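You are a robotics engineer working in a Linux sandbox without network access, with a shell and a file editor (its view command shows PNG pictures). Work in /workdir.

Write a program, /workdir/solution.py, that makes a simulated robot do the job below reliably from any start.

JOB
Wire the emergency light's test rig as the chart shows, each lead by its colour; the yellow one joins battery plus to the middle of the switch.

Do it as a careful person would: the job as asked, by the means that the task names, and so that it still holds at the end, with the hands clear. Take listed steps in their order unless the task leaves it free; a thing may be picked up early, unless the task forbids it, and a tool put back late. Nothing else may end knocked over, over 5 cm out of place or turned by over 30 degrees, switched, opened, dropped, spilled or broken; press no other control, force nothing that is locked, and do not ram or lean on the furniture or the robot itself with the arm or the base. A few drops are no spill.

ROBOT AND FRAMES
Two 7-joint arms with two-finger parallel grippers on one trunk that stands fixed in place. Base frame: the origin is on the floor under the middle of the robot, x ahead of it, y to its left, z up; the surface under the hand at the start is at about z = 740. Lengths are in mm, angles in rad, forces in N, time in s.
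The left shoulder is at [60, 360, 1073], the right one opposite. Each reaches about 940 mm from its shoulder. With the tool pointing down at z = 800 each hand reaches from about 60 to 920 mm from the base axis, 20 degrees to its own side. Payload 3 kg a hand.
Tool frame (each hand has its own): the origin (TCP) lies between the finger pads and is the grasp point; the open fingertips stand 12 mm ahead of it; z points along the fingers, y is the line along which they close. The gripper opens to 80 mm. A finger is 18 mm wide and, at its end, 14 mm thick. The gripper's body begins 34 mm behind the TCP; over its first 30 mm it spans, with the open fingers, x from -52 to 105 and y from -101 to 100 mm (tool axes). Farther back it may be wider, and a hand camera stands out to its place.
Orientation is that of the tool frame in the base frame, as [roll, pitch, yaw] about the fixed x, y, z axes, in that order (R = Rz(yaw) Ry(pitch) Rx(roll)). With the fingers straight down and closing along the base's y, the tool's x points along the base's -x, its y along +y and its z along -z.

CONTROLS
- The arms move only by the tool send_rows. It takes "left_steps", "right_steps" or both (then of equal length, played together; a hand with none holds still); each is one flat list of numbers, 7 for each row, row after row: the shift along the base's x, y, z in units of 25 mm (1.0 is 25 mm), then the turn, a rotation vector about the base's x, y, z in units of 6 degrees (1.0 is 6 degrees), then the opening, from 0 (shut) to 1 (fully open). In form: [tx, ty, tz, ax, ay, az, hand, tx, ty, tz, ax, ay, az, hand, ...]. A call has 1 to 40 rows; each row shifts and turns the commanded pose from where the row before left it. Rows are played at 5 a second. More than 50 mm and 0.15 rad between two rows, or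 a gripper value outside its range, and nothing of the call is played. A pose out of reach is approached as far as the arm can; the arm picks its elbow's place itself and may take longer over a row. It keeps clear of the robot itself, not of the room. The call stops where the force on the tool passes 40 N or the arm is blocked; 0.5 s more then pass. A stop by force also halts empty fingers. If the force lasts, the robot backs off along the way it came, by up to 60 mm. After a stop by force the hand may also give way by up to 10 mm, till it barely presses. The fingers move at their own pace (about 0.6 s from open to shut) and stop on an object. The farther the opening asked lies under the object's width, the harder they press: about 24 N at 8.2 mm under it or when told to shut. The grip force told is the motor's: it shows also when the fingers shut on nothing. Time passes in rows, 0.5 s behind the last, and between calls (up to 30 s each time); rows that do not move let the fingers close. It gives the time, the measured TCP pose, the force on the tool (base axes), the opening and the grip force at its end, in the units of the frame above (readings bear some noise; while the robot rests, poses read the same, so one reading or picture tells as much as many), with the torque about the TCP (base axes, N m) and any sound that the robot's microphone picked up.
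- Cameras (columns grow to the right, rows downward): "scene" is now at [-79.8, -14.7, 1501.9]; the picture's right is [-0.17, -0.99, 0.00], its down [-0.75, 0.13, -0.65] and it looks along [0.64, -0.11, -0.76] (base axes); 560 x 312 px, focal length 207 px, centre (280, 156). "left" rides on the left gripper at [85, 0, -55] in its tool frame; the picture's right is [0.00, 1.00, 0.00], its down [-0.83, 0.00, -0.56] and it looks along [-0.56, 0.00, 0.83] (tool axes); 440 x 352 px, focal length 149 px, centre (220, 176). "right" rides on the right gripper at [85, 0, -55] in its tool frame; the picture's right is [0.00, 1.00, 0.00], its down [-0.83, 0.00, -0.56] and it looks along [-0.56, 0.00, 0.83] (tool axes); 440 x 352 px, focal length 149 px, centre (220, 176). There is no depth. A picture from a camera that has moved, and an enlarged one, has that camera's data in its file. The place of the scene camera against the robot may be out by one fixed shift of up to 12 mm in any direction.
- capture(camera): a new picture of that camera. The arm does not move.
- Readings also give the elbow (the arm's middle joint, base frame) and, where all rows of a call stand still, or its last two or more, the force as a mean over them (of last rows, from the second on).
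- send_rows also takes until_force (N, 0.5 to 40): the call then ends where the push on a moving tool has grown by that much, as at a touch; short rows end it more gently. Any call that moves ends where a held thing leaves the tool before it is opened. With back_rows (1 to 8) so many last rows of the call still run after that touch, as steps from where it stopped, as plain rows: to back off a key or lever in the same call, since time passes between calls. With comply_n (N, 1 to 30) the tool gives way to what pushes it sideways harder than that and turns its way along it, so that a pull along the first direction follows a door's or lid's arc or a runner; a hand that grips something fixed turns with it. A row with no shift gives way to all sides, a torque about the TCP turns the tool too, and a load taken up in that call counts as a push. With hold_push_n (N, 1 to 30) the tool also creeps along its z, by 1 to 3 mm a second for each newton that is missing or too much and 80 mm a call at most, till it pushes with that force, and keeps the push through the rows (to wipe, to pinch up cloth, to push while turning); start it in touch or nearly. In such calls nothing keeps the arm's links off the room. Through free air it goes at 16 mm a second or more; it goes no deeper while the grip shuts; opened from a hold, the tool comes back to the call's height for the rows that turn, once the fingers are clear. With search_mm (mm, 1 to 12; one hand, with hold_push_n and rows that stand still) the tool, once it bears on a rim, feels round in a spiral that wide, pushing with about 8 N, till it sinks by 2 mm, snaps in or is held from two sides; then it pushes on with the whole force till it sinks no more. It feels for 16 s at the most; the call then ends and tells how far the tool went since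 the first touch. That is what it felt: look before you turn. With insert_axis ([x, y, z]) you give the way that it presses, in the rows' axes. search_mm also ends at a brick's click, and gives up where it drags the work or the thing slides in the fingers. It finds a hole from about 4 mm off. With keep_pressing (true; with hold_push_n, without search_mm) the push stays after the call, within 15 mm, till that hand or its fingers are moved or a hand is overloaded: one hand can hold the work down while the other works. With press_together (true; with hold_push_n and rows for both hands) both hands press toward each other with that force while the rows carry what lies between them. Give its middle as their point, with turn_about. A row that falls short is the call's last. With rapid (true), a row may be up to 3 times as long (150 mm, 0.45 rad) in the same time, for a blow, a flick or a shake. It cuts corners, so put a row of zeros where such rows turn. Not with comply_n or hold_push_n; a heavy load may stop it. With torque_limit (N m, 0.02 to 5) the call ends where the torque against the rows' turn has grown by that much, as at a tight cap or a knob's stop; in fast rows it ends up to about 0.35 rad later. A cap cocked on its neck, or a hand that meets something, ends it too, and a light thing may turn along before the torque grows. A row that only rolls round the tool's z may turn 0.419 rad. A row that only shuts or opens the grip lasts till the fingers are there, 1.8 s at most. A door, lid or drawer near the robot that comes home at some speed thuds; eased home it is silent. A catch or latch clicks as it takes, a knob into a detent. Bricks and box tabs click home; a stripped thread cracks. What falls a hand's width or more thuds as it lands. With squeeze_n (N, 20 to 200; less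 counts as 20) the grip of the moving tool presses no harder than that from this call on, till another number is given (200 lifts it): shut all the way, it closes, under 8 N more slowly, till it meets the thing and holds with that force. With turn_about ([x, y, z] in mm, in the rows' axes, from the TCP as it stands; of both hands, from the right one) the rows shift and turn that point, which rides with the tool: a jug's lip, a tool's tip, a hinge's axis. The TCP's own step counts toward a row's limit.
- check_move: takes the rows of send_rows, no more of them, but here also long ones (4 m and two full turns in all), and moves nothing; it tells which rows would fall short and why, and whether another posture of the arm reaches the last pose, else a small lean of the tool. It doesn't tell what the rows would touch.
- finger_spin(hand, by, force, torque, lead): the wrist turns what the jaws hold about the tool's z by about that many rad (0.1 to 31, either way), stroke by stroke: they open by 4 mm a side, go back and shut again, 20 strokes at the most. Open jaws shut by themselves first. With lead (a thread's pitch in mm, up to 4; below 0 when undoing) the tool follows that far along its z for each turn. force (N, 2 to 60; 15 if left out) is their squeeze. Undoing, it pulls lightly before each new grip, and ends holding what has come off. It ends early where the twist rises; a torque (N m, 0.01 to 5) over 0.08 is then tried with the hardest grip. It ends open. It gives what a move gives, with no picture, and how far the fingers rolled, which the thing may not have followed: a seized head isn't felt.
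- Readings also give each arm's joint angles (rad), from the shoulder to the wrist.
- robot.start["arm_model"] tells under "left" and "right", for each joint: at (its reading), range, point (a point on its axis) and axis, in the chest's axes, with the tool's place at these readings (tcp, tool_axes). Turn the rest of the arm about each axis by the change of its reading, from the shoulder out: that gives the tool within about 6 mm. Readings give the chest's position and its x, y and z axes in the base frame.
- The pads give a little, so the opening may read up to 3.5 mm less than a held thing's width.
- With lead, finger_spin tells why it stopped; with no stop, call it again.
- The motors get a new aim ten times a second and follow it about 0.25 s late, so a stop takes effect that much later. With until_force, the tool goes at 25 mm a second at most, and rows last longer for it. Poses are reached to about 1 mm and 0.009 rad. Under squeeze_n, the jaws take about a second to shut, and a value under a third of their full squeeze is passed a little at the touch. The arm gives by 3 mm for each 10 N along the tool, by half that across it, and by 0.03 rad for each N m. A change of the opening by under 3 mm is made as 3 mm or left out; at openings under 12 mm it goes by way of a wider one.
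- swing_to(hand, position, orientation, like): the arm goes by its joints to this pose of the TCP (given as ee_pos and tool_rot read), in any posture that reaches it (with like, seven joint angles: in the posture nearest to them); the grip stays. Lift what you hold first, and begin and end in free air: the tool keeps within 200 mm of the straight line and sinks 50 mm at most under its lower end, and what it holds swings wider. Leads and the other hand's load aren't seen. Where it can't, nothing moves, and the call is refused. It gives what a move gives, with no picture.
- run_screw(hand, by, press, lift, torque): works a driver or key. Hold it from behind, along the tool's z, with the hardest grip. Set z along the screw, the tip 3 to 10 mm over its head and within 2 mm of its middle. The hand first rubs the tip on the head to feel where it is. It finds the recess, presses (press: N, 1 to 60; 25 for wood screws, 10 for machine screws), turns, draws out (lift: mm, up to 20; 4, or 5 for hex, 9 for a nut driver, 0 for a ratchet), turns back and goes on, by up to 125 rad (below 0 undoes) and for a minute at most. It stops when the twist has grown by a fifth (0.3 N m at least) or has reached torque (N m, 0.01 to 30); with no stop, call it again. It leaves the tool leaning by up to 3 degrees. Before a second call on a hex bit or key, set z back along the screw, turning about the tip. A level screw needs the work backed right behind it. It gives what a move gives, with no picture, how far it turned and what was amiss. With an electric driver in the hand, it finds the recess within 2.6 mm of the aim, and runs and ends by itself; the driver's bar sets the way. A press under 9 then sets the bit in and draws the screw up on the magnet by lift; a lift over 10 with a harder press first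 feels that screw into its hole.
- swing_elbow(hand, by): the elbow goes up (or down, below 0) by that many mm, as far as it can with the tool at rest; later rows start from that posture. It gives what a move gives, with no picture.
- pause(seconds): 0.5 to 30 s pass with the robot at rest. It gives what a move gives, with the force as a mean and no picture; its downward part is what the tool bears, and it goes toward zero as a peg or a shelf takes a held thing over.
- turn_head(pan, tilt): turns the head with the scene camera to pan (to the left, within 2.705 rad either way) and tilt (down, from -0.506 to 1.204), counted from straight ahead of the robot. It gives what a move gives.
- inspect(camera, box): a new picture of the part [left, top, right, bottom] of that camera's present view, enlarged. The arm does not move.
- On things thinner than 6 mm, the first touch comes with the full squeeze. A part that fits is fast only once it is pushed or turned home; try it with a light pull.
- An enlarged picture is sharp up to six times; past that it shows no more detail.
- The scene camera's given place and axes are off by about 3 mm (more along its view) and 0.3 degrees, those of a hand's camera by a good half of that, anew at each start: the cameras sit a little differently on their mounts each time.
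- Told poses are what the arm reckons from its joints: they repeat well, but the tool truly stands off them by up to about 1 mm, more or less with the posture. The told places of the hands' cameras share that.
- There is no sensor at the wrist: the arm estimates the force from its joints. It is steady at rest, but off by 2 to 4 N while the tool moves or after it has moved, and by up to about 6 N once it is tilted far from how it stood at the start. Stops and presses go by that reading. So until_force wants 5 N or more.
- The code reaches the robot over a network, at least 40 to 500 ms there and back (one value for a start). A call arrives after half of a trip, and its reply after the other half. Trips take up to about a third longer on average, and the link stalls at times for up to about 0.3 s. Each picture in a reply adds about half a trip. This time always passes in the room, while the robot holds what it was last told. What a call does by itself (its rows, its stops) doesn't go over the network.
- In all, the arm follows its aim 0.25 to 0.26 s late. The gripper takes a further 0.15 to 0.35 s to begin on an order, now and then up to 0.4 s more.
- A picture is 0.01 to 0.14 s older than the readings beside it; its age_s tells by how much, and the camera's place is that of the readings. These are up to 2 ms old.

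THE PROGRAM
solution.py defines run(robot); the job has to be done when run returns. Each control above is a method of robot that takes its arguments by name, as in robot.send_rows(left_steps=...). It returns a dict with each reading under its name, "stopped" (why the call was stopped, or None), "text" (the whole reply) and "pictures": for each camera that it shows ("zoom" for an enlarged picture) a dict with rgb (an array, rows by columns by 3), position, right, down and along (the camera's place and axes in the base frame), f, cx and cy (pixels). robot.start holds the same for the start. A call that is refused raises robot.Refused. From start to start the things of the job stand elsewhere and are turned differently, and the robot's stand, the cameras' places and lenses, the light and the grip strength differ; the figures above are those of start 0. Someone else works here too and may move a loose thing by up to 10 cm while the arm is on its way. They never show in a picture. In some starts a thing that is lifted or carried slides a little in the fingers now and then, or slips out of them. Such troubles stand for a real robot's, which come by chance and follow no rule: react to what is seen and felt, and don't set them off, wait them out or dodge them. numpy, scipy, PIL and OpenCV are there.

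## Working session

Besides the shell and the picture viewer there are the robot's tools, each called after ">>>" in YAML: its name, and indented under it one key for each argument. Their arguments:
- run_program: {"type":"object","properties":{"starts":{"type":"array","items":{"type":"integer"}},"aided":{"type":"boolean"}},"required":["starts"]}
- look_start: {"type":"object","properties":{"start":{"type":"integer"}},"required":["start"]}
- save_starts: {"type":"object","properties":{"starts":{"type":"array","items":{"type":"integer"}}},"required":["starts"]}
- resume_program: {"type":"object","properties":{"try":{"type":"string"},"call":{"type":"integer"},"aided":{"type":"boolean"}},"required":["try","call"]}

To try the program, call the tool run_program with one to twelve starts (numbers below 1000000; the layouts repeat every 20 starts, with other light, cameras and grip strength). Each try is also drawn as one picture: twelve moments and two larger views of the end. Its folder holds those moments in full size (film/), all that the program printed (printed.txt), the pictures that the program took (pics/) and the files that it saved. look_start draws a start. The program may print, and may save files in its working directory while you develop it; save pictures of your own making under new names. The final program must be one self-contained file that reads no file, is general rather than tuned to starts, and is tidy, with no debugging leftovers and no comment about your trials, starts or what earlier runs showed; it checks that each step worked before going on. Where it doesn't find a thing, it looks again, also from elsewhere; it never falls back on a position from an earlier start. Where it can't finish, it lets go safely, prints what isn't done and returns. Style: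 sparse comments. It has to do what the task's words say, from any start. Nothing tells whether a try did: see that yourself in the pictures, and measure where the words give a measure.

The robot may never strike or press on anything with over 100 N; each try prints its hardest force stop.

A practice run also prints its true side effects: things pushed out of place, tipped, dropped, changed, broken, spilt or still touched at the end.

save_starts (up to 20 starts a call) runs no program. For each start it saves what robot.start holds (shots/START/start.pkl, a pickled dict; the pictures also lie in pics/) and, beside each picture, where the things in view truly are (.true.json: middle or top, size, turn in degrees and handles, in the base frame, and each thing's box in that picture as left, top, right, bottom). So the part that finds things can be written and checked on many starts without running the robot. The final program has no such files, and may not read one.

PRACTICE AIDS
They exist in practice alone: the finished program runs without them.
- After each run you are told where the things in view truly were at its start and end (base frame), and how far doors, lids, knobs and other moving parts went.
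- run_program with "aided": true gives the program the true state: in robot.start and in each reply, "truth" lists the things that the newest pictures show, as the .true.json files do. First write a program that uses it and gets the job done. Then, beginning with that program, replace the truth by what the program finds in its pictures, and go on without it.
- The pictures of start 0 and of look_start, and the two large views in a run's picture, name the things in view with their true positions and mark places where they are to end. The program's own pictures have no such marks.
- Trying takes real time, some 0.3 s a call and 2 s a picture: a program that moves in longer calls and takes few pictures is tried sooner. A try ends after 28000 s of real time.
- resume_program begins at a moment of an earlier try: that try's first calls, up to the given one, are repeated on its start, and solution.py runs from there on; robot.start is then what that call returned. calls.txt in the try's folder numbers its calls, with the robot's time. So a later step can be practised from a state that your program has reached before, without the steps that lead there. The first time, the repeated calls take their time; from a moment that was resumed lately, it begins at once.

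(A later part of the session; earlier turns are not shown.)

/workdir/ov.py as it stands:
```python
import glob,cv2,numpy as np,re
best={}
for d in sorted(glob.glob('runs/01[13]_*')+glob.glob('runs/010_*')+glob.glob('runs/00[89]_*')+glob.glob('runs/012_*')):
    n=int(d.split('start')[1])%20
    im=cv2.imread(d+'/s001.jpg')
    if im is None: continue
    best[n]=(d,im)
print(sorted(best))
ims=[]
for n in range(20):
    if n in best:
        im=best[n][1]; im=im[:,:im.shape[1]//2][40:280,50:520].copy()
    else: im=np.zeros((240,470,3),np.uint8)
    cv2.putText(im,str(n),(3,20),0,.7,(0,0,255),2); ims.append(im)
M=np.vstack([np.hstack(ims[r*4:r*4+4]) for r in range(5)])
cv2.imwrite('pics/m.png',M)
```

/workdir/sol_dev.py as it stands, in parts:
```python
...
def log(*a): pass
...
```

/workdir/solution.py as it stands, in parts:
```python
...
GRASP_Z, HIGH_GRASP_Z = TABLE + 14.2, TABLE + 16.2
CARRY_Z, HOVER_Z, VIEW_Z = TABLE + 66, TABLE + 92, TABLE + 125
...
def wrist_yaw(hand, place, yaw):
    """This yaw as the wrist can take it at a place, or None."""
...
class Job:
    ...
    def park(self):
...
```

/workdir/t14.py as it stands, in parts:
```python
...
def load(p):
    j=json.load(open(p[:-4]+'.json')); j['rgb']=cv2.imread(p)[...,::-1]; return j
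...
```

View /workdir/pics/m.png

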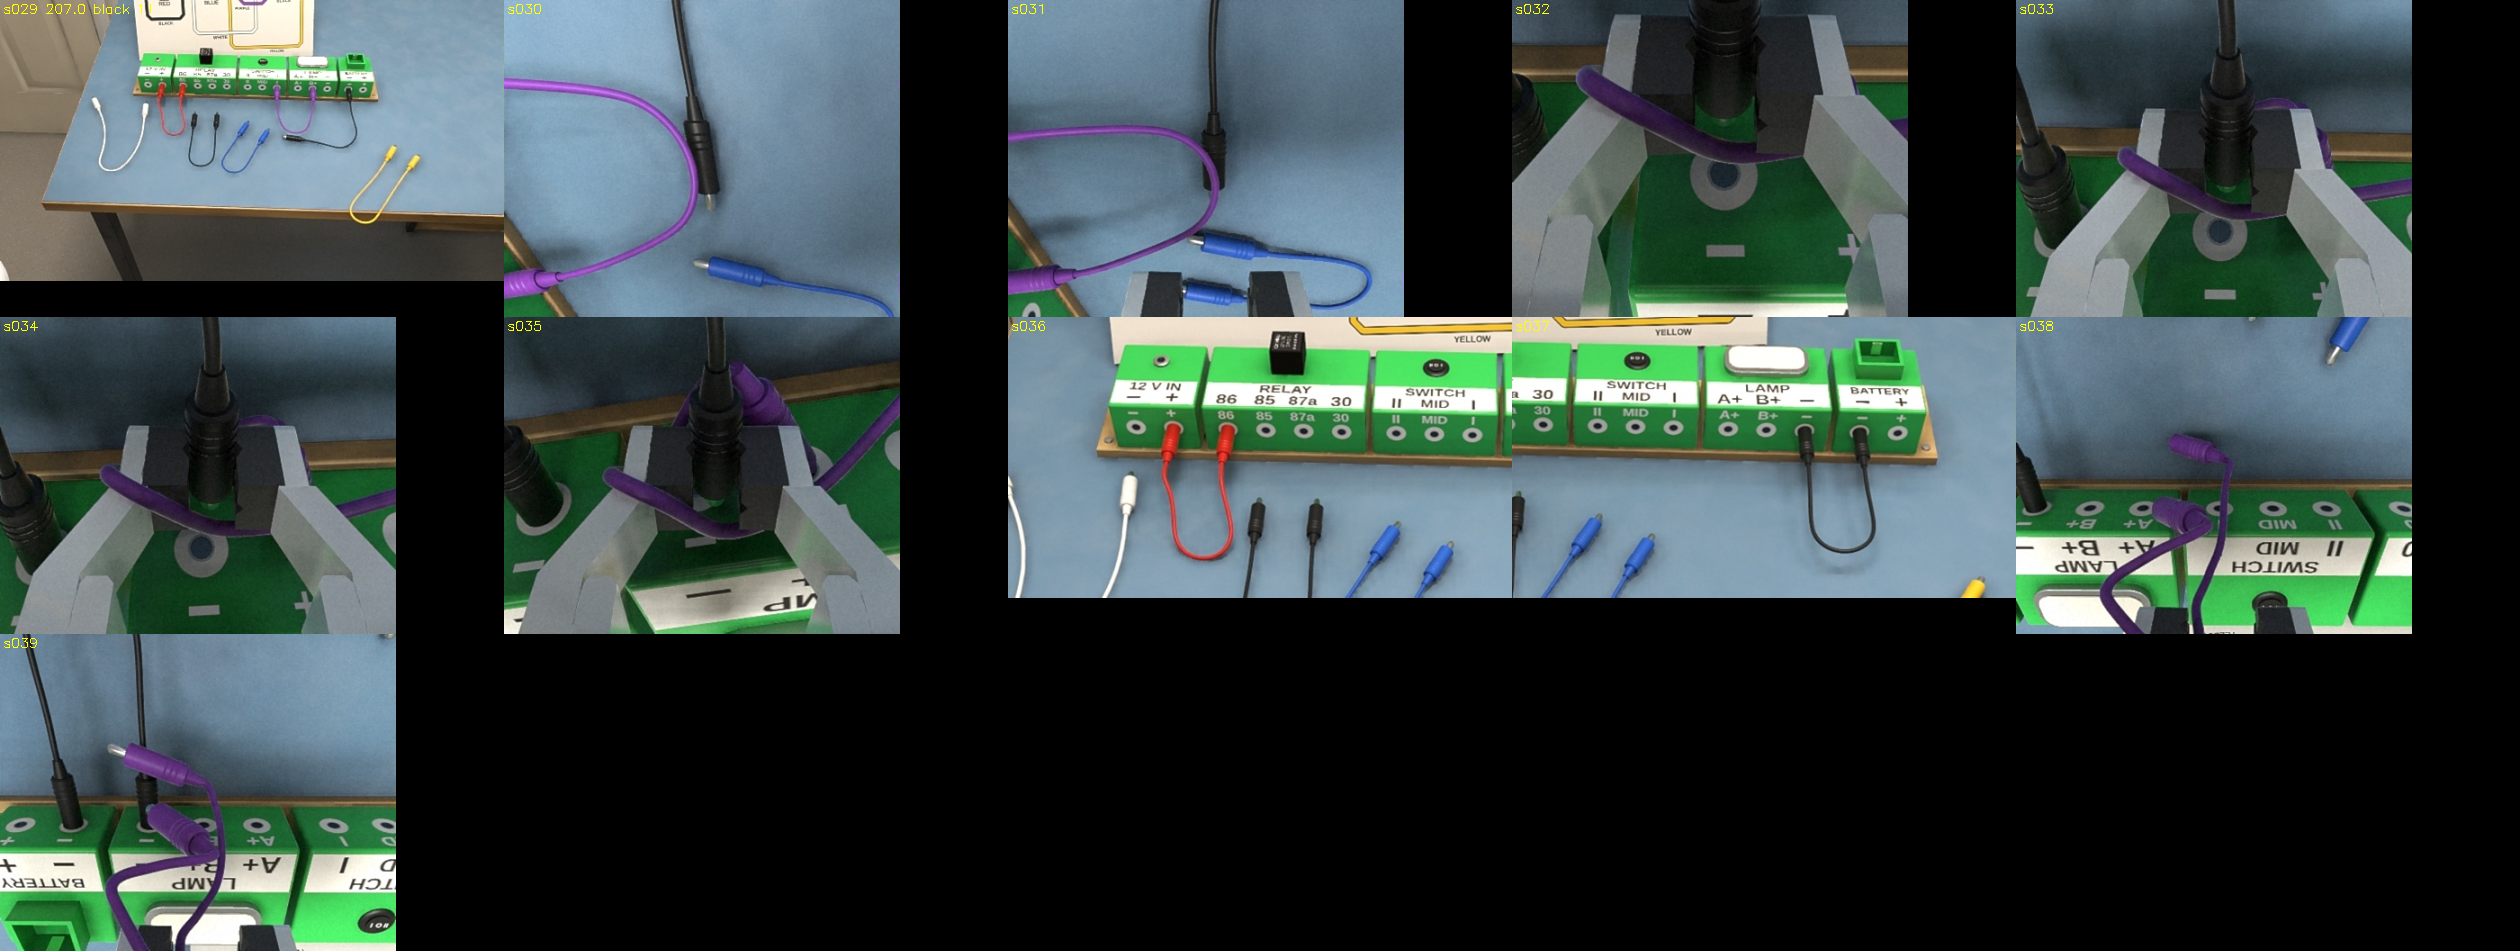

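```bash
cd /workdir; sed -i 's/im=im\[:,:im.shape\[1\]\/\/2\]\[40:280,50:520\].copy()/im=cv2.resize(im[:,:im.shape[1]\/\/2][40:280,50:520],(470,240))/' ov.py; python ov.py 2>/dev/null
```

```text
[0, 1, 2, 3, 4, 5, 6, 7, 8, 9, 10, 11, 12, 13, 14, 15, 16, 17, 18, 19]
```

View /workdir/pics/m.png

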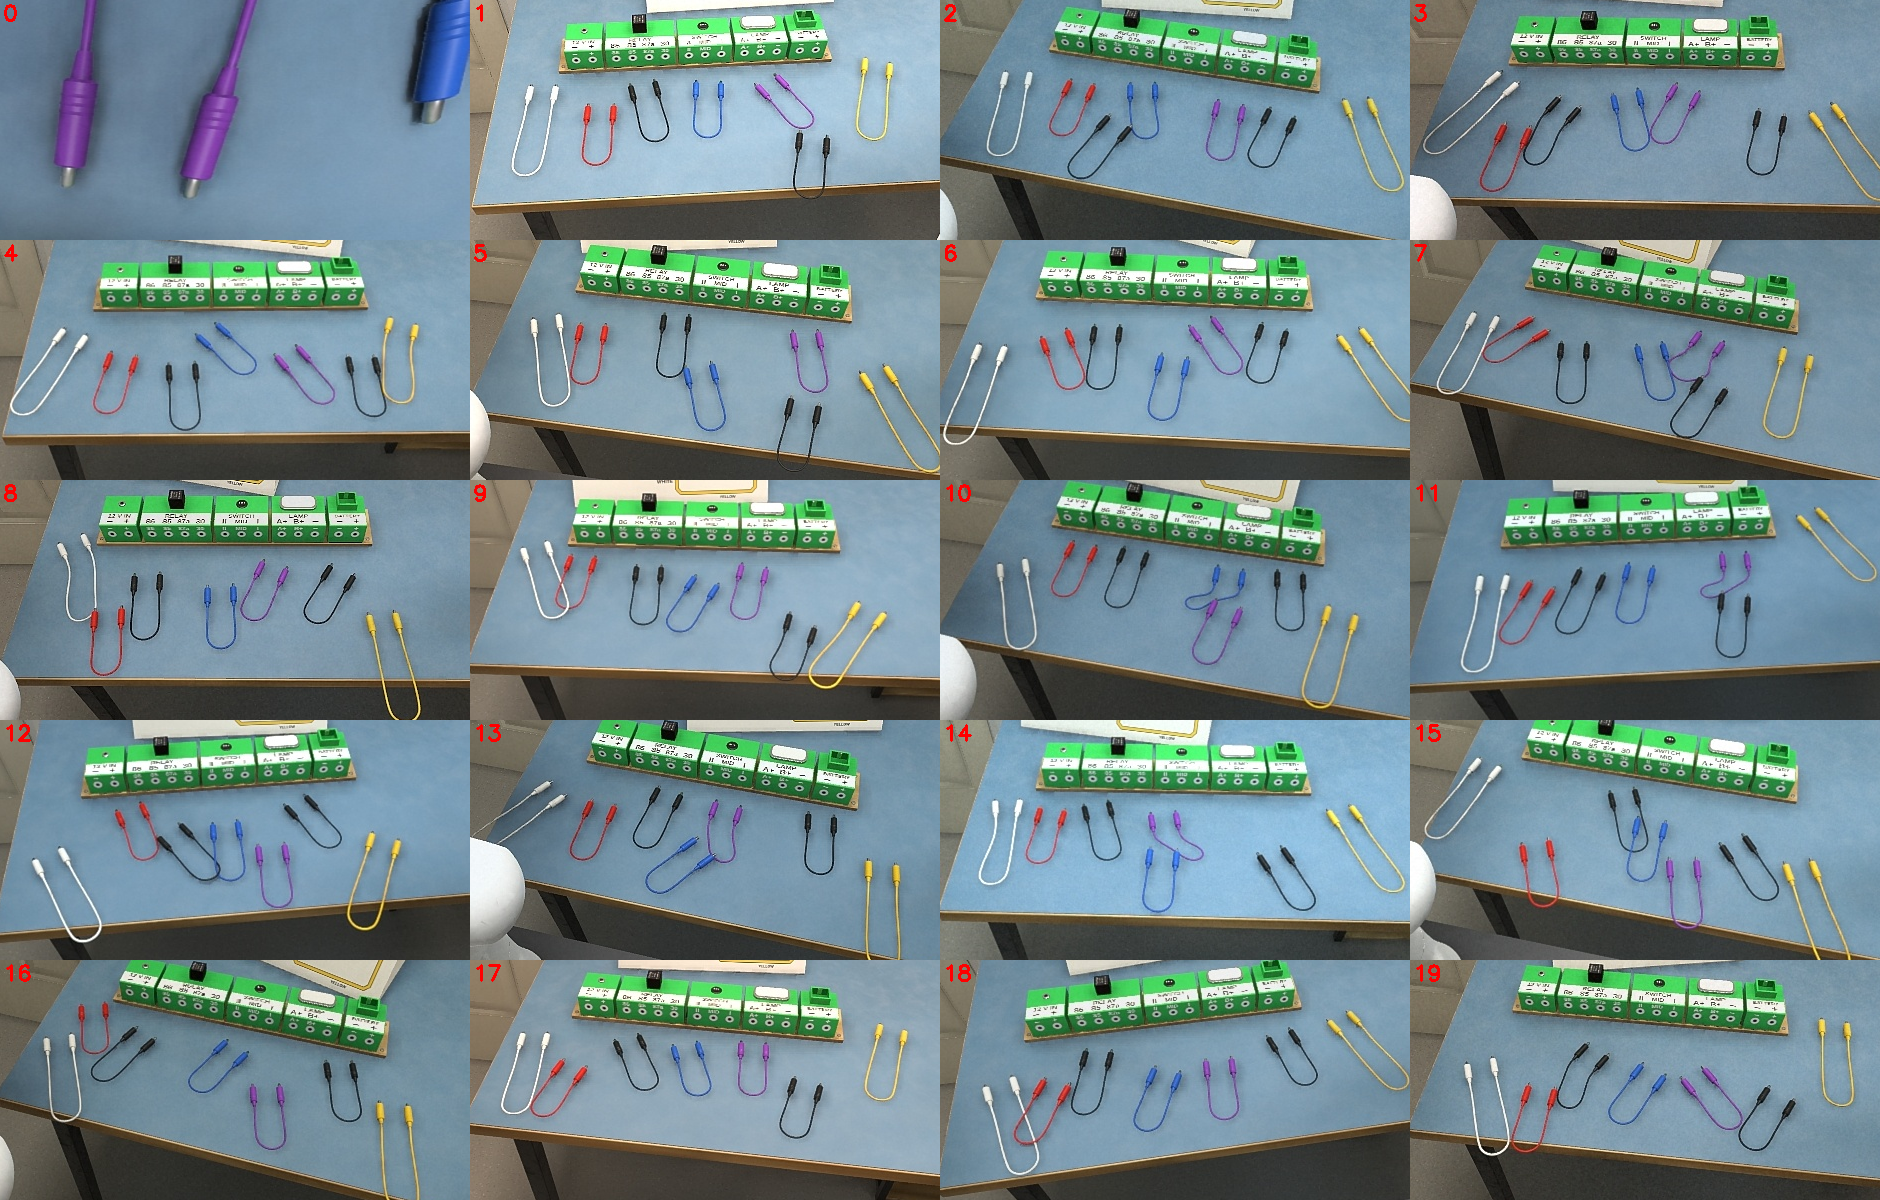

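```bash
cd /workdir; for s in 34 37; do echo "#### $s"; grep -v -E "pic s|^gaps|^pairing|^socket|^ring|^options" runs/013_start$s/log.txt | cut -c1-150 | awk '/^==/{n++} n>='$([ $s = 34 ] && echo 7 || echo 9)' && n<='$([ $s = 34 ] && echo 15 || echo 16); done
```

```text
#### 34
== 172.9 red 2 [-211.19   77.71] yaw -0.12
plug [-209.98   77.56] 745.1 yaw -0.11 pitch 0.02 misfit 0.02
grasp left [608.03 180.05 754.2 ] -0.11 rev False direct True cost 40.11 op 24.0 entry -24
down [583.7 183.1 753.9] [-0.2  0.2  0.7] 23.9
shut [607.8 180.  753.5] [ 0.3  0.1 -0.7] 10.7
   * 193.8 snap None 
felt False [-157.36   18.16] -0.7 [28.22  7.5 ] 10.7 [-14.8   0.7   2.2]
posture [ -75.   442.  1358.9] [ -66.   362.1 1374. ] [-64.1, 362.1, 1374.9]
== 200.8 red 1 [-249.69   66.65] yaw 0.73
plug [-249.9    66.06] 745.14 yaw 0.75 pitch 0.05 misfit 0.02
grasp left [620.25 217.61 754.2 ] 0.5 rev False direct True cost 40.28 op 28.0 entry 0
down [620.3 218.1 753.8] [0.5 0.3 0.9] 27.8
shut [620.3 218.1 753.9] [0.  1.  0.4] 10.9
   * 217.9 snap None 
felt False [-203.46   17.68] -1.9 [27.63  7.9 ] 10.9 [-14.1   1.4   1.7]
== 222.8 black 3 [-121.81   51.81] yaw 0.26
plug [-121.36   50.84] 743.96 yaw 0.26 pitch -0.02 misfit 0.04
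grasp left [634.98  90.37 754.2 ] 0.26 rev False direct True cost 34.1 op 24.0 entry 0
down [634.7  90.2 755. ] [2.3 0.1 0.2] 23.9
shut [634.7  90.3 755. ] [2.4 0.2 0. ] 10.4
draw back
   * 246.2 snap None 
felt False [-125.16   17.41] -0.1 [28.28  9.  ] 10.4 [-11.1   2.4   3.6]
== 251.8 black 0 [-182.25   54.18] yaw 0.36
plug [-182.19   53.7 ] 745.07 yaw 0.36 pitch -0.03 misfit 0.04
grasp left [625.55 148.48 754.2 ] 0.36 rev False direct True cost 63.29 op 24.0 entry -36
down [592.  135.5 756. ] [3.1 0.7 3.3] 23.7
shut [627.6 147.3 756. ] [-1.3 -4.2  6.8] 10.7
draw back
   * 275.7 snap None 
felt False [-234.98   27.93] -2.9 [33.48 10.  ] 10.7 [-26.7   1.4   2. ]
   * 280.6 pop, pop None 
== 293.3 red 1 [-230.62   82.3 ] yaw 0.86
plug [-230.91   79.84] 745.32 yaw 0.84 pitch 0.02 misfit 0.1
grasp left [602.02 193.2  756.2 ] 0.59 rev False direct True cost 120.63 op 23.0 entry -12
down [591.8 187.1 755.8] [ 0.1 -0.6  1.5] 23.7
shut [602.5 191.8 755.6] [0.3 0.1 0.7] 4.9
TROUBLE the fingers did not get hold of a plug alone
== 311.7 black 0 [-273.58   30.53] yaw 1.14
plug [-261.73   16.93] 746.0 yaw 0.83 pitch 0.0 misfit 0.07
rake -251.38 20
   * 320.8 None stopped in row 10 (left hand): the force on the tool changed by as much as was asked; the commanded pose now l 
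== 329.3 red 1 [-228.3    72.43] yaw 0.74
plug [-228.93   71.21] 746.58 yaw 0.59 pitch -0.0 misfit 0.1
grasp left [614.83 197.02 756.2 ] 0.59 rev False direct True cost 52.78 op 24.0 entry 0
down [614.9 197.4 756.7] [0.4 0.  1.5] 23.9
shut [615.  197.4 756.7] [ 0.5 -0.1  1.3] 10.7
   * 348.7 snap None 
felt False [-203.36   16.78] 0.2 [27.65 10.7 ] 10.7 [-12.2   1.8   3.3]
== 354.4 black 0 [-261.68   16.98] yaw 0.74
plug [-261.63   18.42] 746.0 yaw 0.78 pitch 0.0 misfit 0.06
rake -251.82 20
   * 363.8 None stopped in row 11 (left hand): the force on the tool changed by as much as was asked; the commanded pose now l 
== 371.6 black 0 [-261.68   17.59] yaw 0.67
plug [-259.6    21.12] 746.0 yaw 0.77 pitch 0.0 misfit 0.07
rake -249.88 20
   * 381.3 None stopped in row 11 (left hand): the force on the tool changed by as much as was asked; the commanded pose now l 
#### 37
== 216.0 red 2 [-215.76  156.15] yaw -0.25
plug [-215.56  156.16] 746.43 yaw -0.27 pitch 0.01 misfit 0.02
grasp left [580.33 286.07 754.2 ] -0.27 rev False direct True cost 34.61 op 24.0 entry 0
down [580.6 285.7 753.6] [-1.2 -0.4  1.6] 23.7
shut [580.6 285.7 753.6] [-1.2 -0.4  1.3] 10.6
draw back
   * 238.2 snap None 
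felt False [-158.06   17.24] 0.3 [27.64  7.6 ] 10.6 [-15.8  -0.1   4.7]
== 242.8 red 1 [-258.05  141.08] yaw 1.54
plug [-257.13  142.72] 746.28 yaw 1.55 pitch -0.0 misfit 0.01
grasp left [596.58 323.86 754.2 ] 1.55 rev False direct True cost 34.24 op 24.0 entry 0
down [596.2 323.8 754. ] [-1.2 -1.5 -0.2] 23.7
shut [596.2 323.8 754. ] [-0.7 -1.5 -0.3] 10.9
   * 262.1 snap None 
felt False [-203.96   19.4 ] -1.3 [28.07  8.  ] 10.9 [-20.   -0.1   3.4]
posture [ -41.9  283.9 1373.9] [ -67.   363.9 1374. ] [-63.0, 363.9, 1374.8]
== 268.3 yellow 7 [392.6  -23.65] yaw -0.25
plug [394.2  -25.42] 746.8 yaw -0.26 pitch 0.02 misfit 0.01
grasp right [ 762.44 -323.56  754.2 ] -0.26 rev False direct False cost 539.78 op 24.0 entry 0
down [ 763.2 -323.4  754.4] [-0.7 -0.8  1.7] 23.7
shut [ 763.1 -323.2  754.4] [-0.7  0.4  1. ] 10.9
lay down [ 50. 180.] 0.0
== 294.2 white 9 [-307.44   76.62] yaw 0.1
plug [-306.25   77.18] 746.47 yaw 0.1 pitch -0.01 misfit 0.02
grasp left [659.14 375.75 754.2 ] 0.1 rev False direct True cost 39.04 op 24.0 entry 0
down [659.8 375.3 753.5] [-1.6 -1.   1.8] 24.0
shut [659.6 375.6 753.4] [-1.5 -1.3  1.7] 10.9
   * 317.9 snap None 
felt False [94.04 17.56] -0.8 [27.56  7.4 ] 10.9 [-19.5   5.    4.9]
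== 324.4 white 4 [-105.18  224.75] yaw 1.32
plug [-105.9   225.45] 746.25 yaw 1.31 pitch -0.01 misfit 0.01
grasp left [513.26 172.66 754.2 ] 1.31 rev False direct True cost 35.36 op 24.0 entry 0
down [513.  172.9 754.4] [-1.2 -1.   0.7] 24.0
shut [513.1 172.9 754.6] [-0.8 -1.9  1. ] 10.6
   * 344.5 snap None 
felt False [-94.06  19.  ] 0.1 [27.81  8.6 ] 10.6 [-19.6   2.4   5.8]
== 349.6 yellow 7 [ 47.26 154.55] yaw -0.98
plug [ 49.67 157.03] 749.61 yaw -0.68 pitch -0.34 misfit 0.02
grasp left [575.27  25.96 758.99] -0.68 rev False direct False cost 572.81 op 24.0 entry 0
down [575.9  26.4 758.4] [-1.4 -2.3  1.6] 23.7
shut [575.7  26.2 758.5] [-0.7 -1.5  1.4] 10.6
draw back
lay down [ 50. 210.] 0.0
   * 368.6 None stopped in row 4 (left hand): the force on the tool changed by as much as was asked; the commanded pose now li 
== 373.3 yellow 13 [ 55.26 198.57] yaw 0.07
plug [ 53.84 199.91] 753.21 yaw 0.08 pitch -0.45 misfit 0.01
grasp right [537.03  15.63 760.51] 0.08 rev False direct False cost 535.34 op 24.0 entry 0
down [537.3  15.5 760.8] [-1.2  0.2 -0.8] 23.7
shut [537.1  15.6 760.8] [-1.3  0.2 -0.7] 10.9
lay down [230. 200.] 0.0
   * 391.2 None stopped in row 5 (right hand): the force on the tool changed by as much as was asked; the commanded pose now l 
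== 395.5 yellow 7 [186.54 126.94] yaw 0.08
plug [186.8  127.95] 745.63 yaw 0.09 pitch -0.01 misfit 0.02
grasp left [ 604.82 -117.68  754.2 ] 0.09 rev False direct True cost 40.35 op 24.0 entry 0
down [ 604.2 -118.2  753.9] [-0.3 -2.2  0. ] 23.7
shut [ 604.5 -118.2  754. ] [-0.1 -2.1 -0.3] 10.6
draw back
   * 420.9 snap None 
felt False [16.14 22.29] -0.1 [32.36  8.  ] 10.6 [-18.    6.2   5.6]
NOT FOUND [Lead(colour='yellow', sockets=(7, 13), span=260)]
NOT FOUND [Lead(colour='yellow', sockets=(7, 13), span=260)]
NOT FOUND [Lead(colour='yellow', sockets=(7, 13), span=260)]
posture [ -76.1 -445.9 1356.9] [ -71.9 -377.1 1371. ] [-69.2, -376.0, 1372.9]
NOT FOUND [Lead(colour='yellow', sockets=(7, 13), span=260)]
END 13 [0, 0, 0, 0, 0, 0, 7]
```

```bash
cd /workdir; python seq.py 013_start34 4 0.95 0 2000
```

```text
(no output)
```

View /workdir/pics/m.png

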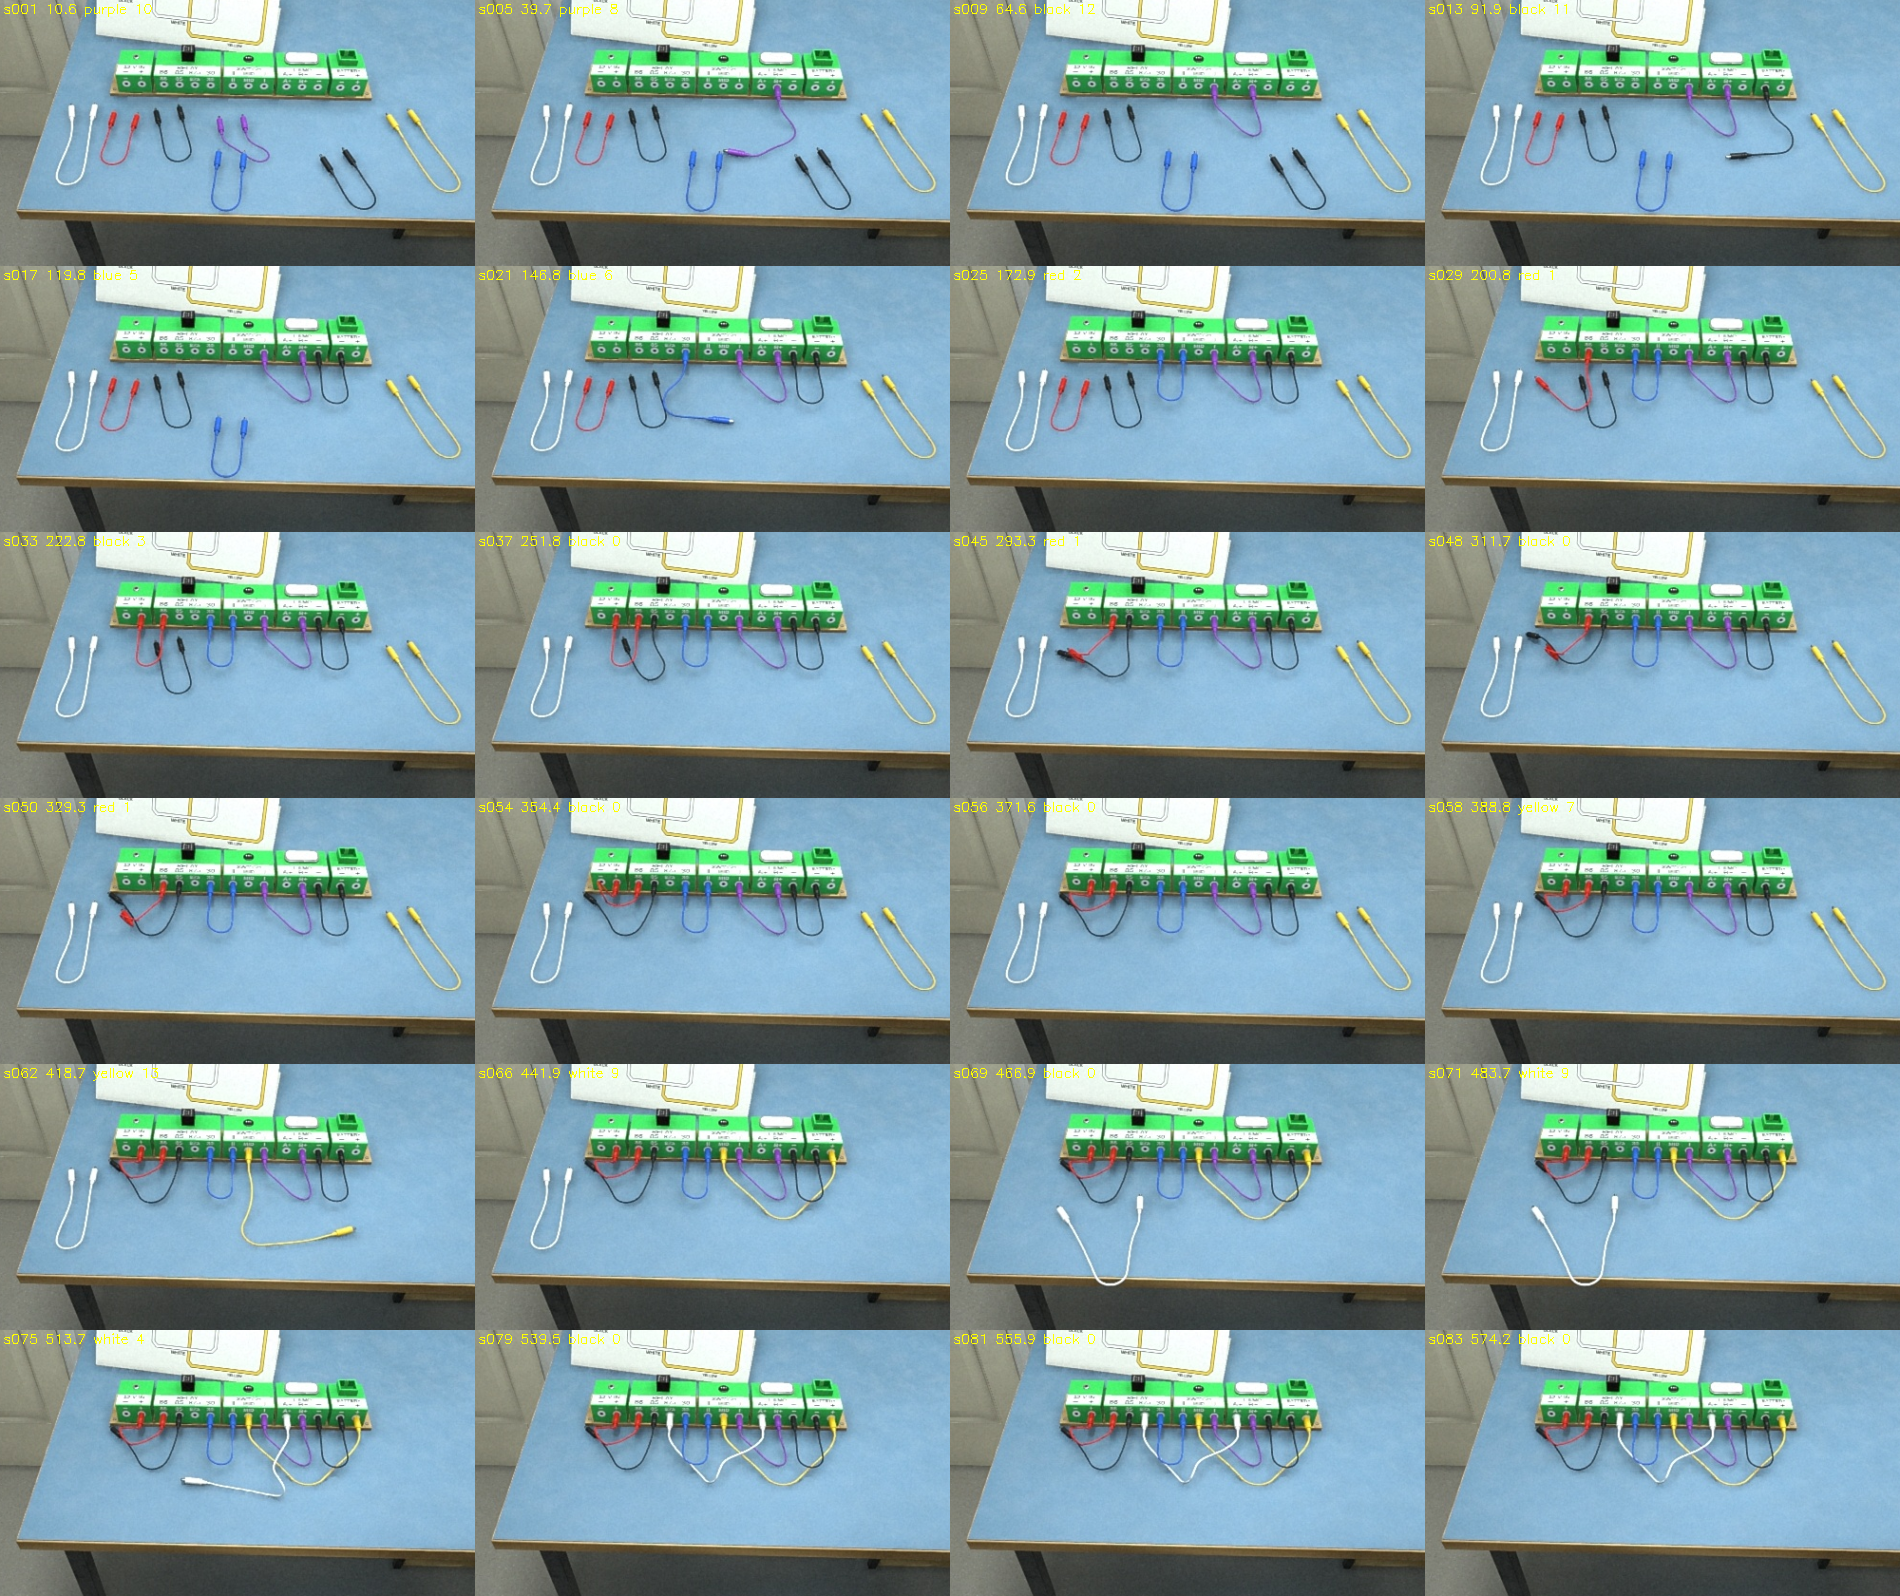

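```bash
cd /workdir; python - <<'EOF'
import glob,re,numpy as np
rows=[]
for d in sorted(glob.glob('runs/013_*')):
    try: L=open(d+'/log.txt').read().split('\n')
    except: continue
    for k,l in enumerate(L):
        if l.startswith('=='): cur=l; k0=k
        if l.startswith('felt False'):
            x=[float(a) for a in re.findall(r'-?\d+\.?\d*',l)]
            sn='snap' in L[k-1]
            rows.append((sn,x[1]-(x[3]-10),x[2],x[3],x[4],x[5],x[6]))
            if not sn or abs(rows[-1][1])>3:
                print(d[-2:],cur[:40]); 
                for m in L[k0+1:k+4]:
                    if m.startswith(('felt','pushed','   *','shut')) or ('pic' in m and False): print('    ',m[:110])
r=np.array(rows); ok=r[r[:,0]>0]
print(np.percentile(ok[:,1],[0,5,25,50,75,95,100]))
for lo,hi in((6,7.9),(7.9,8.5),(8.5,9.5),(9.5,12)):
    m=(r[:,4]>=lo)&(r[:,4]<hi); print(lo,hi,m.sum(),r[m,0].mean(),np.percentile(r[m,1],[5,50,95]))
EOF
```

```text
33 == 156.3 black 0 [-113.04   55.57] yaw -
     shut [480.2 235.  753.8] [-0.5 -0.3 -1.4] 10.6
     felt False [-236.67   23.26] -4.8 [27.95  7.8 ] 10.6 [-23.1  -1.2  -4.7]
     pushed [-236.56    9.86] -5.7 [-22.7  -1.2  -7.8]
        * 192.4 None stopped in row 5 (left hand): it sank and bears again, or is held from two sides; the commande
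33 == 554.2 black 0 [-256.76   36.64] yaw -
     shut [496.1 387.7 755.5] [ 0.8 -3.3  2.8] 10.9
        * 565.8 pop None 
     felt False [-236.17   19.76] 0.7 [34.45  9.5 ] 10.9 [-2.8 -0.5 -1.2]
     pushed [-236.06   15.26] -4.9 [-24.    0.   -5.9]
     felt True [-234.97   15.46] 5.1 [34.45  9.5 ] 10.9 [-7.4  1.6 -0.5]
33 == 674.1 black 3 [-190.9   151.07] yaw -
     shut [390.  310.2 755. ] [ 0.6 -2.9  1. ] 10.6
     felt False [-126.56   14.49] 0.3 [23.86  9.  ] 10.6 [-19.1   1.2   5.1]
        * 705.8 snap stopped in row 11 (left hand): the force on the tool changed by as much as was asked; the comm
     pushed [-126.66    8.29] -1.9 [-5.6 -1.9 -0.3]
34 == 251.8 black 0 [-182.25   54.18] yaw 0
     shut [627.6 147.3 756. ] [-1.3 -4.2  6.8] 10.7
        * 275.7 snap None 
     felt False [-234.98   27.93] -2.9 [33.48 10.  ] 10.7 [-26.7   1.4   2. ]
        * 280.6 pop, pop None 
35 == 288.9 red 1 [-221.96  197.7 ] yaw 2.1
     shut [343.3 289.  754.3] [ 0.  -0.7 -0.7] 10.9
        * 308.0 snap stopped in row 12 (left hand): the force on the tool changed by as much as was asked; the comm
     felt False [-204.7    21.91] -0.6 [27.91  8.3 ] 10.5 [-1.  -0.9 -0.4]
38 == 440.3 black 0 [-176.05   47.02] yaw 0
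        * 456.3 None stopped in row 1 (left hand): the force on the tool changed by as much as was asked; the comma
     shut [529.8 194.3 755.3] [0.  0.4 0.6] 10.5
        * 469.5 snap None 
     felt False [-235.76   29.35] -0.7 [35.9  9.3] 10.5 [-24.    2.1   5.3]
39 == 348.6 white 4 [-130.56  243.74] yaw 1
     shut [344.8 142.4 756.5] [-0.1  0.5  0.2] 10.8
        * 375.2 snap None 
     felt False [-94.04  28.31] -2.4 [34.97 10.5 ] 10.8 [-20.8  -5.5   0.9]
49 == 42.0 red 1 [-261.09  214.94] yaw 2.04
     shut [473.8 280.5 756.4] [0.9 0.  1.8] 10.6
     felt False [-203.89   11.94] -0.8 [24.06 10.4 ] 10.6 [-7.1 -2.3 -0.4]
        * 64.6 None stopped in row 10 (left hand): the force on the tool changed by as much as was asked; the comma
     pushed [-204.09    9.44] -0.8 [-3.7 -1.   1.5]
49 == 207.0 black 11 [ 84.03 120.63] yaw 1.
     shut [571.1 -61.2 756.2] [ 0.  -1.6  0.2] 10.6
        * 226.0 None stopped in row 4 (right hand): the force on the tool passed its limit at 43 N (the readings ar
     felt False [157.31  39.64] -3.3 [23.86 10.2 ] 10.4 [-8.2  1.3  3.1]
     felt True [155.91  40.94] -3.0 [23.86 10.2 ] 10.6 [-8.6  2.9  3.2]
49 == 844.1 yellow 13 [105.17 173.51] yaw -
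     shut [515.3 -82.  756.7] [-0.8  1.9  2.1] 10.6
        * 869.8 snap stopped in row 12 (right hand): the force on the tool changed by as much as was asked; the com
     felt False [235.91  23.03] -0.8 [28.16 10.7 ] 10.6 [-1.2  0.7 -2.7]
[-2.55  -1.182 -0.32   0.23   0.82   2.24   4.87 ]
6 7.9 27 0.9629629629629629 [-0.707  0.35   1.638]
7.9 8.5 74 1.0 [-1.18   0.145  1.568]
8.5 9.5 51 0.9803921568627451 [-1.405  0.28   2.305]
9.5 12 10 0.7 [-3.5335  1.605  16.3705]
```

```bash
cd /workdir; cat > exp3.py <<'EOF'


def run(robot):
    job = Job(robot)
    body = job.body
    job.park()
    hand = "left"
    first = True
    for yaw in (-3.0, -2.1, -1.4, -0.7, 0, 0.7, 1.4, 2.0):
        log("yaw", yaw)
        for x in (260, 300, 340, 380, 420):
            line = ""
            for y in range(525, -226, -75):
                place = np.array([x, y, VIEW_Z])
                if wrist_yaw(hand, place, yaw) is None:
                    line += "   -"
                    continue
                d = place - body.place(hand)
                rows = [[*d / 25, 0, 0, np.degrees(yaw) / 6, 0.3], [0, 0, (GRASP_Z - VIEW_Z) / 25, 0, 0, 0, 0.3]]
                reply = robot.check_move(left_steps=np.ravel(rows).astype(float).tolist())
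                text = reply["text"]
                short = "short" in text.split(".")[0] and "no row" not in text.lower()
                if first or (y == 150 and x == 260):
                    log({k: v for k, v in reply.items() if k != "pictures"})
                    first = False
                print(yaw, x, y, text.replace("\n", " ")[:400], file=_ALL)
                line += "   X" if short else "   ."
            log(x, line)


_ALL = open("all.txt", "w")
EOF
cat src/[a-e]_*.py devlog.py exp3.py > solution.py
```

```text
(no output)
```

>>> run_program:
  starts: [13]

```text
start 13: the program ran to its end; ended at 132 s after 377 calls; force stops 0; side effects: none; picture: runs/014_start13/film.png
truly, at the start (base frame, mm): white patch lead middle [347.0, 492.0, 742.0]; white plug middle [450.0, 456.0, 746.0], turned -122.0 degrees; white plug middle [424.0, 415.0, 746.0], turned -122.0 degrees; red patch lead middle [350.0, 327.0, 743.0]; red plug middle [421.0, 350.0, 746.0], turned -91.0 degrees; red plug middle [420.0, 302.0, 746.0], turned -91.0 degrees; black patch lead middle [405.0, 220.0, 743.0]; black plug middle [484.0, 234.0, 746.0], turned -98.0 degrees; black plug middle [477.0, 186.0, 746.0], turned -98.0 degrees; blue patch lead middle [314.0, 165.0, 743.0]; blue plug middle [385.0, 142.0, 746.0], turned -127.0 degrees; blue plug middle [356.0, 104.0, 746.0], turned -127.0 degrees; purple patch lead middle [403.0, 85.0, 743.0]; purple plug middle [475.0, 114.0, 746.0], turned -94.0 degrees; purple plug middle [471.0, 66.0, 746.0], turned -94.0 degrees; black patch lead middle [418.0, -94.0, 743.0]
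truly, at the end (base frame, mm): white patch lead middle [347.0, 492.0, 742.0]; white plug middle [450.0, 456.0, 746.0], turned -122.0 degrees; white plug middle [424.0, 415.0, 746.0], turned -122.0 degrees; red patch lead middle [350.0, 327.0, 743.0]; red plug middle [421.0, 350.0, 746.0], turned -91.0 degrees; red plug middle [420.0, 302.0, 746.0], turned -91.0 degrees; black patch lead middle [405.0, 220.0, 743.0]; black plug middle [484.0, 234.0, 746.0], turned -98.0 degrees; black plug middle [477.0, 186.0, 746.0], turned -98.0 degrees; blue patch lead middle [314.0, 165.0, 743.0]; blue plug middle [385.0, 142.0, 746.0], turned -127.0 degrees; blue plug middle [356.0, 104.0, 746.0], turned -127.0 degrees; purple patch lead middle [403.0, 85.0, 743.0]; purple plug middle [475.0, 114.0, 746.0], turned -94.0 degrees; purple plug middle [471.0, 66.0, 746.0], turned -94.0 degrees; black patch lead middle [418.0, -94.0, 743.0]
```

```bash
cd /workdir; head -3 runs/014_start13/log.txt | cut -c1-900; cut -d' ' -f4- runs/014_start13/all.txt | sed -E 's/[0-9]+(\.[0-9]+)?/N/g' | cut -c1-260 | sort | uniq -c | sort -rn | head -12
```

```text
yaw -3.0
{'stopped': None, 'text': "left hand would fall short: row 1, 2 (row 1: the arm would meet the robot's body; short by 49.0 mm and 0.524 rad; another posture of the arm reaches the last pose)", 'left hand would fall short': "row 1, 2 (row 1: the arm would meet the robot's body; short by 49.0 mm and 0.524 rad; another posture of the arm reaches the last pose)"}
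{'stopped': None, 'text': 'every row is in reach', 'every row is in reach': ''}
    319 every row is in reach
     42 left hand would fall short: row N, N (row N: joint N, N at its end (N is at the shoulder); short by N mm and N rad; another posture of the arm reaches the last pose)
      6 left hand would fall short: row N (row N: joint N at its end (N is at the shoulder); short by N mm and N rad; another posture of the arm reaches the last pose)
      3 left hand would fall short: row N, N (row N: joint N, N at its end (N is at the shoulder); short by N mm and N rad; no clear posture reaches the last pose from here; it does with the tool turned by [-N, N, N] rad about the base axes)
      3 left hand would fall short: row N (row N: joint N, N at its end (N is at the shoulder); short by N mm and N rad; another posture of the arm reaches the last pose)
      2 left hand would fall short: row N, N (row N: the arm would meet the robot's body; short by N mm and N rad; another posture of the arm reaches the last pose)
      1 left hand would fall short: row N (row N: the arm would meet the robot's body; short by N mm and N rad; another posture of the arm reaches the last pose)
```

```bash
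cd /workdir; python - <<'EOF'
import re
D={}
for l in open('runs/014_start13/all.txt'):
    p=l.split(); yaw,x,y=float(p[0]),int(p[1]),int(p[2])
    m=re.search(r'short by ([\d.]+) mm and ([\d.]+)',l); j=re.search(r'joint ([\d, ]+) at',l)
    D[yaw,x,y]='.' if not m else (j.group(1).replace(', ','') if j else 'B')+':%d'%float(m.group(1))
for yaw in sorted({k[0] for k in D}):
    print('yaw',yaw,' '.join('%6d'%y for y in range(525,-226,-75)))
    for x in (260,300,340,380,420):
        s=[D.get((yaw,x,y),'-') for y in range(525,-226,-75)]
        if any(c not in '.-' for c in s): print('%7d '%x,' '.join('%6s'%c for c in s))
EOF
grep -n -A8 "white 4" runs/013_start33/log.txt | grep -v pic | cut -c1-200 | head -14; grep -n -A8 "white 4" runs/013_start35/log.txt | grep -v pic| cut -c1-200 | head -10; python - <<'EOF'
import pickle
s=pickle.load(open('/workdir/shots/13/start.pkl','rb'))
import pprint; pprint.pprint(s['arm_model']['left'],width=200,compact=True)
EOF
```

```text
yaw -3.0    525    450    375    300    225    150     75      0    -75   -150   -225
    260    B:49  24:64  24:85  24:95  24:88      .      .      .      .      .      .
    300    4:56  47:35  24:36  24:30      .      .      .      .      .      .      .
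    340       .      .   B:71  37:21      .      .      .      .      .      .      .
yaw -2.1    525    450    375    300    225    150     75      0    -75   -150   -225
    260   47:43  24:64  24:85  24:96  24:85      .      .      .      .      .      .
    300   17:21    4:4  24:38  24:35      .      .      .      .      .      .      .
yaw -1.4    525    450    375    300    225    150     75      0    -75   -150   -225
    260       .  24:65  24:85  24:95  24:89      .      .      .      .      .      .
    300       .    4:4  24:37  24:36      .      .      .      .      .      .      .
yaw -0.7    525    450    375    300    225    150     75      0    -75   -150   -225
    260       .  24:65  24:84  B:111  24:89      .      .      .      .      .      .
    300       .    4:4  24:34  24:37      .      .      .      .      .      .      .
yaw 0.0    525    450    375    300    225    150     75      0    -75   -150   -225
    260       .  24:64  24:84  24:97  24:88      .      .      .      .      .      .
    300       .    4:3  24:34  24:37      .      .      .      .      .      .      .
yaw 0.7    525    450    375    300    225    150     75      0    -75   -150   -225
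    260       .  24:64  24:84  24:97  24:88      .      .      .      .      .      .
    300       .    4:3  24:34  24:37      .      .      .      .      .      .      .
yaw 1.4    525    450    375    300    225    150     75      0    -75   -150   -225
    260       .  24:64  24:85  24:95  24:83      -      -      -      -      -      -
    300       .      .  24:37  24:34      .      .      -      -      -      -      -
yaw 2.0    525    450    375    300    225    150     75      0    -75   -150   -225
    260       .  24:64  24:85      -      -      -      -      -      -      -      -
    300       .      .  24:37      -      -      -      -      -      -      -      -
161:== 338.2 white 4 [-126.51  229.1 ] yaw 1.53
164-plug [-123.34  230.16] 748.72 yaw 1.59 pitch 0.13 misfit 0.04
165-grasp left [307.3 233.7 756.2] 1.34 rev False direct True cost 91.98 op 28.0 entry 36
166-down [313.  312.5 874.9] [-2.1 -0.6 -1.2] 27.7
167-TROUBLE the fingers did not get hold of a plug alone
168-posture [  73.8   98.  1268. ] [ -64.   350.9 1375. ] [-63.9, 350.8, 1375.0]
--
171:== 354.6 white 4 [-126.51  229.13] yaw 1.53
174-plug [-123.42  230.29] 749.41 yaw 1.58 pitch 0.13 misfit 0.04
175-grasp left [307.1  236.75 756.2 ] 1.33 rev False direct True cost 105.13 op 28.0 entry 24
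176-down [311.2 309.5 871.3] [ 0.  -1.1  0.2] 27.7
177-TROUBLE the fingers did not get hold of a plug alone
178-posture [  61.9  108.1 1280. ] [ -64.   350.9 1375. ] [-67.1, 350.9, 1373.9]
--
256:== 484.3 white 4 [-90.87 229.66] yaw 1.62
259-TROUBLE the white plug is no longer where it was
260-posture [  38.   136.  1308.9] [ -66.   360.2 1374.2] [-64.9, 358.8, 1375.0]
262-options [43.82] leading 0 crossed False
263:== 496.4 white 4 [-90.77 229.69] yaw 1.62
266-TROUBLE the white plug is no longer where it was
267-posture [  38.9  136.  1309.2] [ -66.   360.2 1374.2] [-63.8, 359.2, 1374.9]
269-options [44.16] leading 0 crossed False
270:== 515.0 white 4 [-90.72 229.65] yaw 1.62
273-TROUBLE the white plug is no longer where it was
{'at': [-0.03159, -0.12287, 0.01134, 2.34363, 0.00157, 0.92066, -0.02112],
 'axis': [[0.0, 0.0, -1.0], [-0.0316, 0.9995, 0.0], [0.1224, 0.0039, -0.9925], [-0.0204, 0.9998, 0.0014], [-0.7959, -0.0171, 0.6052], [-0.0214, 0.9998, 0.0001], [-0.0002, -0.0001, 1.0]],
 'point': [[60.0, 360.0, 0.0], [60.0, 360.0, 0.0], [21.3, 358.8, 313.6], [103.2, 360.4, 323.7], [458.7, 367.9, 157.0], [458.7, 367.9, 157.0], [546.7, 369.8, 50.0]],
 'range': [[-2.86234, 2.86234], [-1.72788, 1.72788], [-2.86234, 2.86234], [0.10472, 3.03687], [-2.86234, 2.86234], [-0.57596, 3.12414], [-3.64774, 2.07694]],
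 'slides': [False, False, False, False, False, False, False],
 'tcp': [546.7, 369.8, -50.0],
 'tool_axes': [[-1.0, -0.0003, -0.0002], [-0.0003, 1.0, 0.0001], [0.0002, 0.0001, -1.0]]}
```

```bash
cd /workdir; for s in 39 49 33; do grep -B6 "passed its limit" runs/013_start$s/log.txt | grep -E "^grasp|limit|^plug|^down" | cut -c1-130; grep fits runs/013_start$s/log.txt | cut -c1-40; done; grep -h -B5 -A1 "passed its limit" runs/011*/log.txt | grep -E "^grasp|limit|^plug|^down" | cut -c1-130 | head -12; python rep.py 013 | grep -E "start38|start39" -A14 | cut -c1-150 | head -40
```

```text
plug [342.01 -26.34] 746.21 yaw -0.09 pitch 0.01 misfit 0.01
grasp right [ 609.16 -320.7   754.2 ] 0.41 rev False direct True cost 64.56 op 32.0 entry 0
   * 310.3 None stopped in row 3 (right hand): the force on the tool passed its limit at 40 N (the readings are from after the 
fits [589.81  20.66 776.  ] {'scene': ar
grasp right [571.19 -61.35 756.2 ] 1.4 rev False direct True cost 39.18 op 24.0 entry 0
down [571.  -61.3 756.2] [ 0.  -1.2  0.3] 23.8
   * 226.0 None stopped in row 4 (right hand): the force on the tool passed its limit at 43 N (the readings are from after the 
plug [-349.72   34.24] 747.1 yaw 0.52 pitch -0.0 misfit 0.02
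grasp left [648.23 366.84 754.2 ] 0.52 rev False direct True cost 40.57 op 24.0 entry 0
   * 405.7 None stopped in row 4 (left hand): the force on the tool passed its limit at 40 N (the readings are from after the  
grasp right [594.94 -35.52 756.2 ] 0.75 rev False direct False cost 577.42 op 32.0 entry 0
down [594.4 -35.6 755.4] [0.1 1.7 0.6] 31.9
   * 638.0 thud stopped in row 4 (right hand): the force on the tool passed its limit at 40 N (the readings are from after the 
TROUBLE the right arm was stopped: stopped in row 4 (right hand): the force on the tool passed its limit at 40 N (the readings are
fits [688.54  20.61 776.  ] {'scene': ar
fits [537.45 120.55 776.  ] {'scene': ar
runs/013_start38 END 14 [0, 1, 0, 0, 0, 0, 0] 
     106.8 purple 10 | draw back
     167.1 blue 6 | draw back
     crossed options [28.25 58.61] leading 1 crossed True
     365.0 white 4 | NOT FOUND [Lead(colour='black', sockets=(0, 3), span=180)]
     409.2 black 3 | grasp left [511.87 135.3  754.2 ] -0.22 rev False direct True cost 34.47 op 24.0 entry -12
     409.2 black 3 | draw back
     440.3 black 0 | grasp left [530.68 194.5  754.2 ] 0.22 rev False direct True cost 55.12 op 24.0 entry -36
     440.3 black 0 | draw back
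runs/013_start39 END 14 [1, 0, 0, 0, 0, 0, 1] 
     239.0 blue 6 | draw back
     272.2 red 2 | grasp left [415.92 213.2  756.2 ] 0.3 rev False direct True cost 99.12 op 19.0 entry 24
     272.2 red 2 | TROUBLE the fingers did not get hold of a plug alone
     296.5 yellow 7 | * 310.3 None stopped in row 3 (right hand): the force on the tool passed its limit at 40 N
     296.5 yellow 7 | TROUBLE the fingers did not get hold of a plug alone
     348.6 white 4 | grasp right [344.77 142.38 756.2 ] 1.58 rev False direct True cost 69.4 op 24.0 entry -24
     488.6 yellow 13 | grasp right [ 443.46 -159.45  754.2 ] -0.97 rev False direct True cost 32.26 op 24.0 entry -12
     488.6 yellow 13 | draw back
runs/013_start43 END 14 [1, 0, 0, 0, 0, 0, 0] 
     crossed options [27.94 29.77] leading 1 crossed True
     90.8 blue 6 | draw back
     185.4 black 3 | plug [-127.92  107.82] 742.21 yaw -1.24 pitch 0.02 misfit 0.05
     185.4 black 3 | draw back
     248.3 white 4 | grasp left [320.94 253.27 756.2 ] 1.28 rev False direct True cost 59.28 op 19.0 entry -24
```

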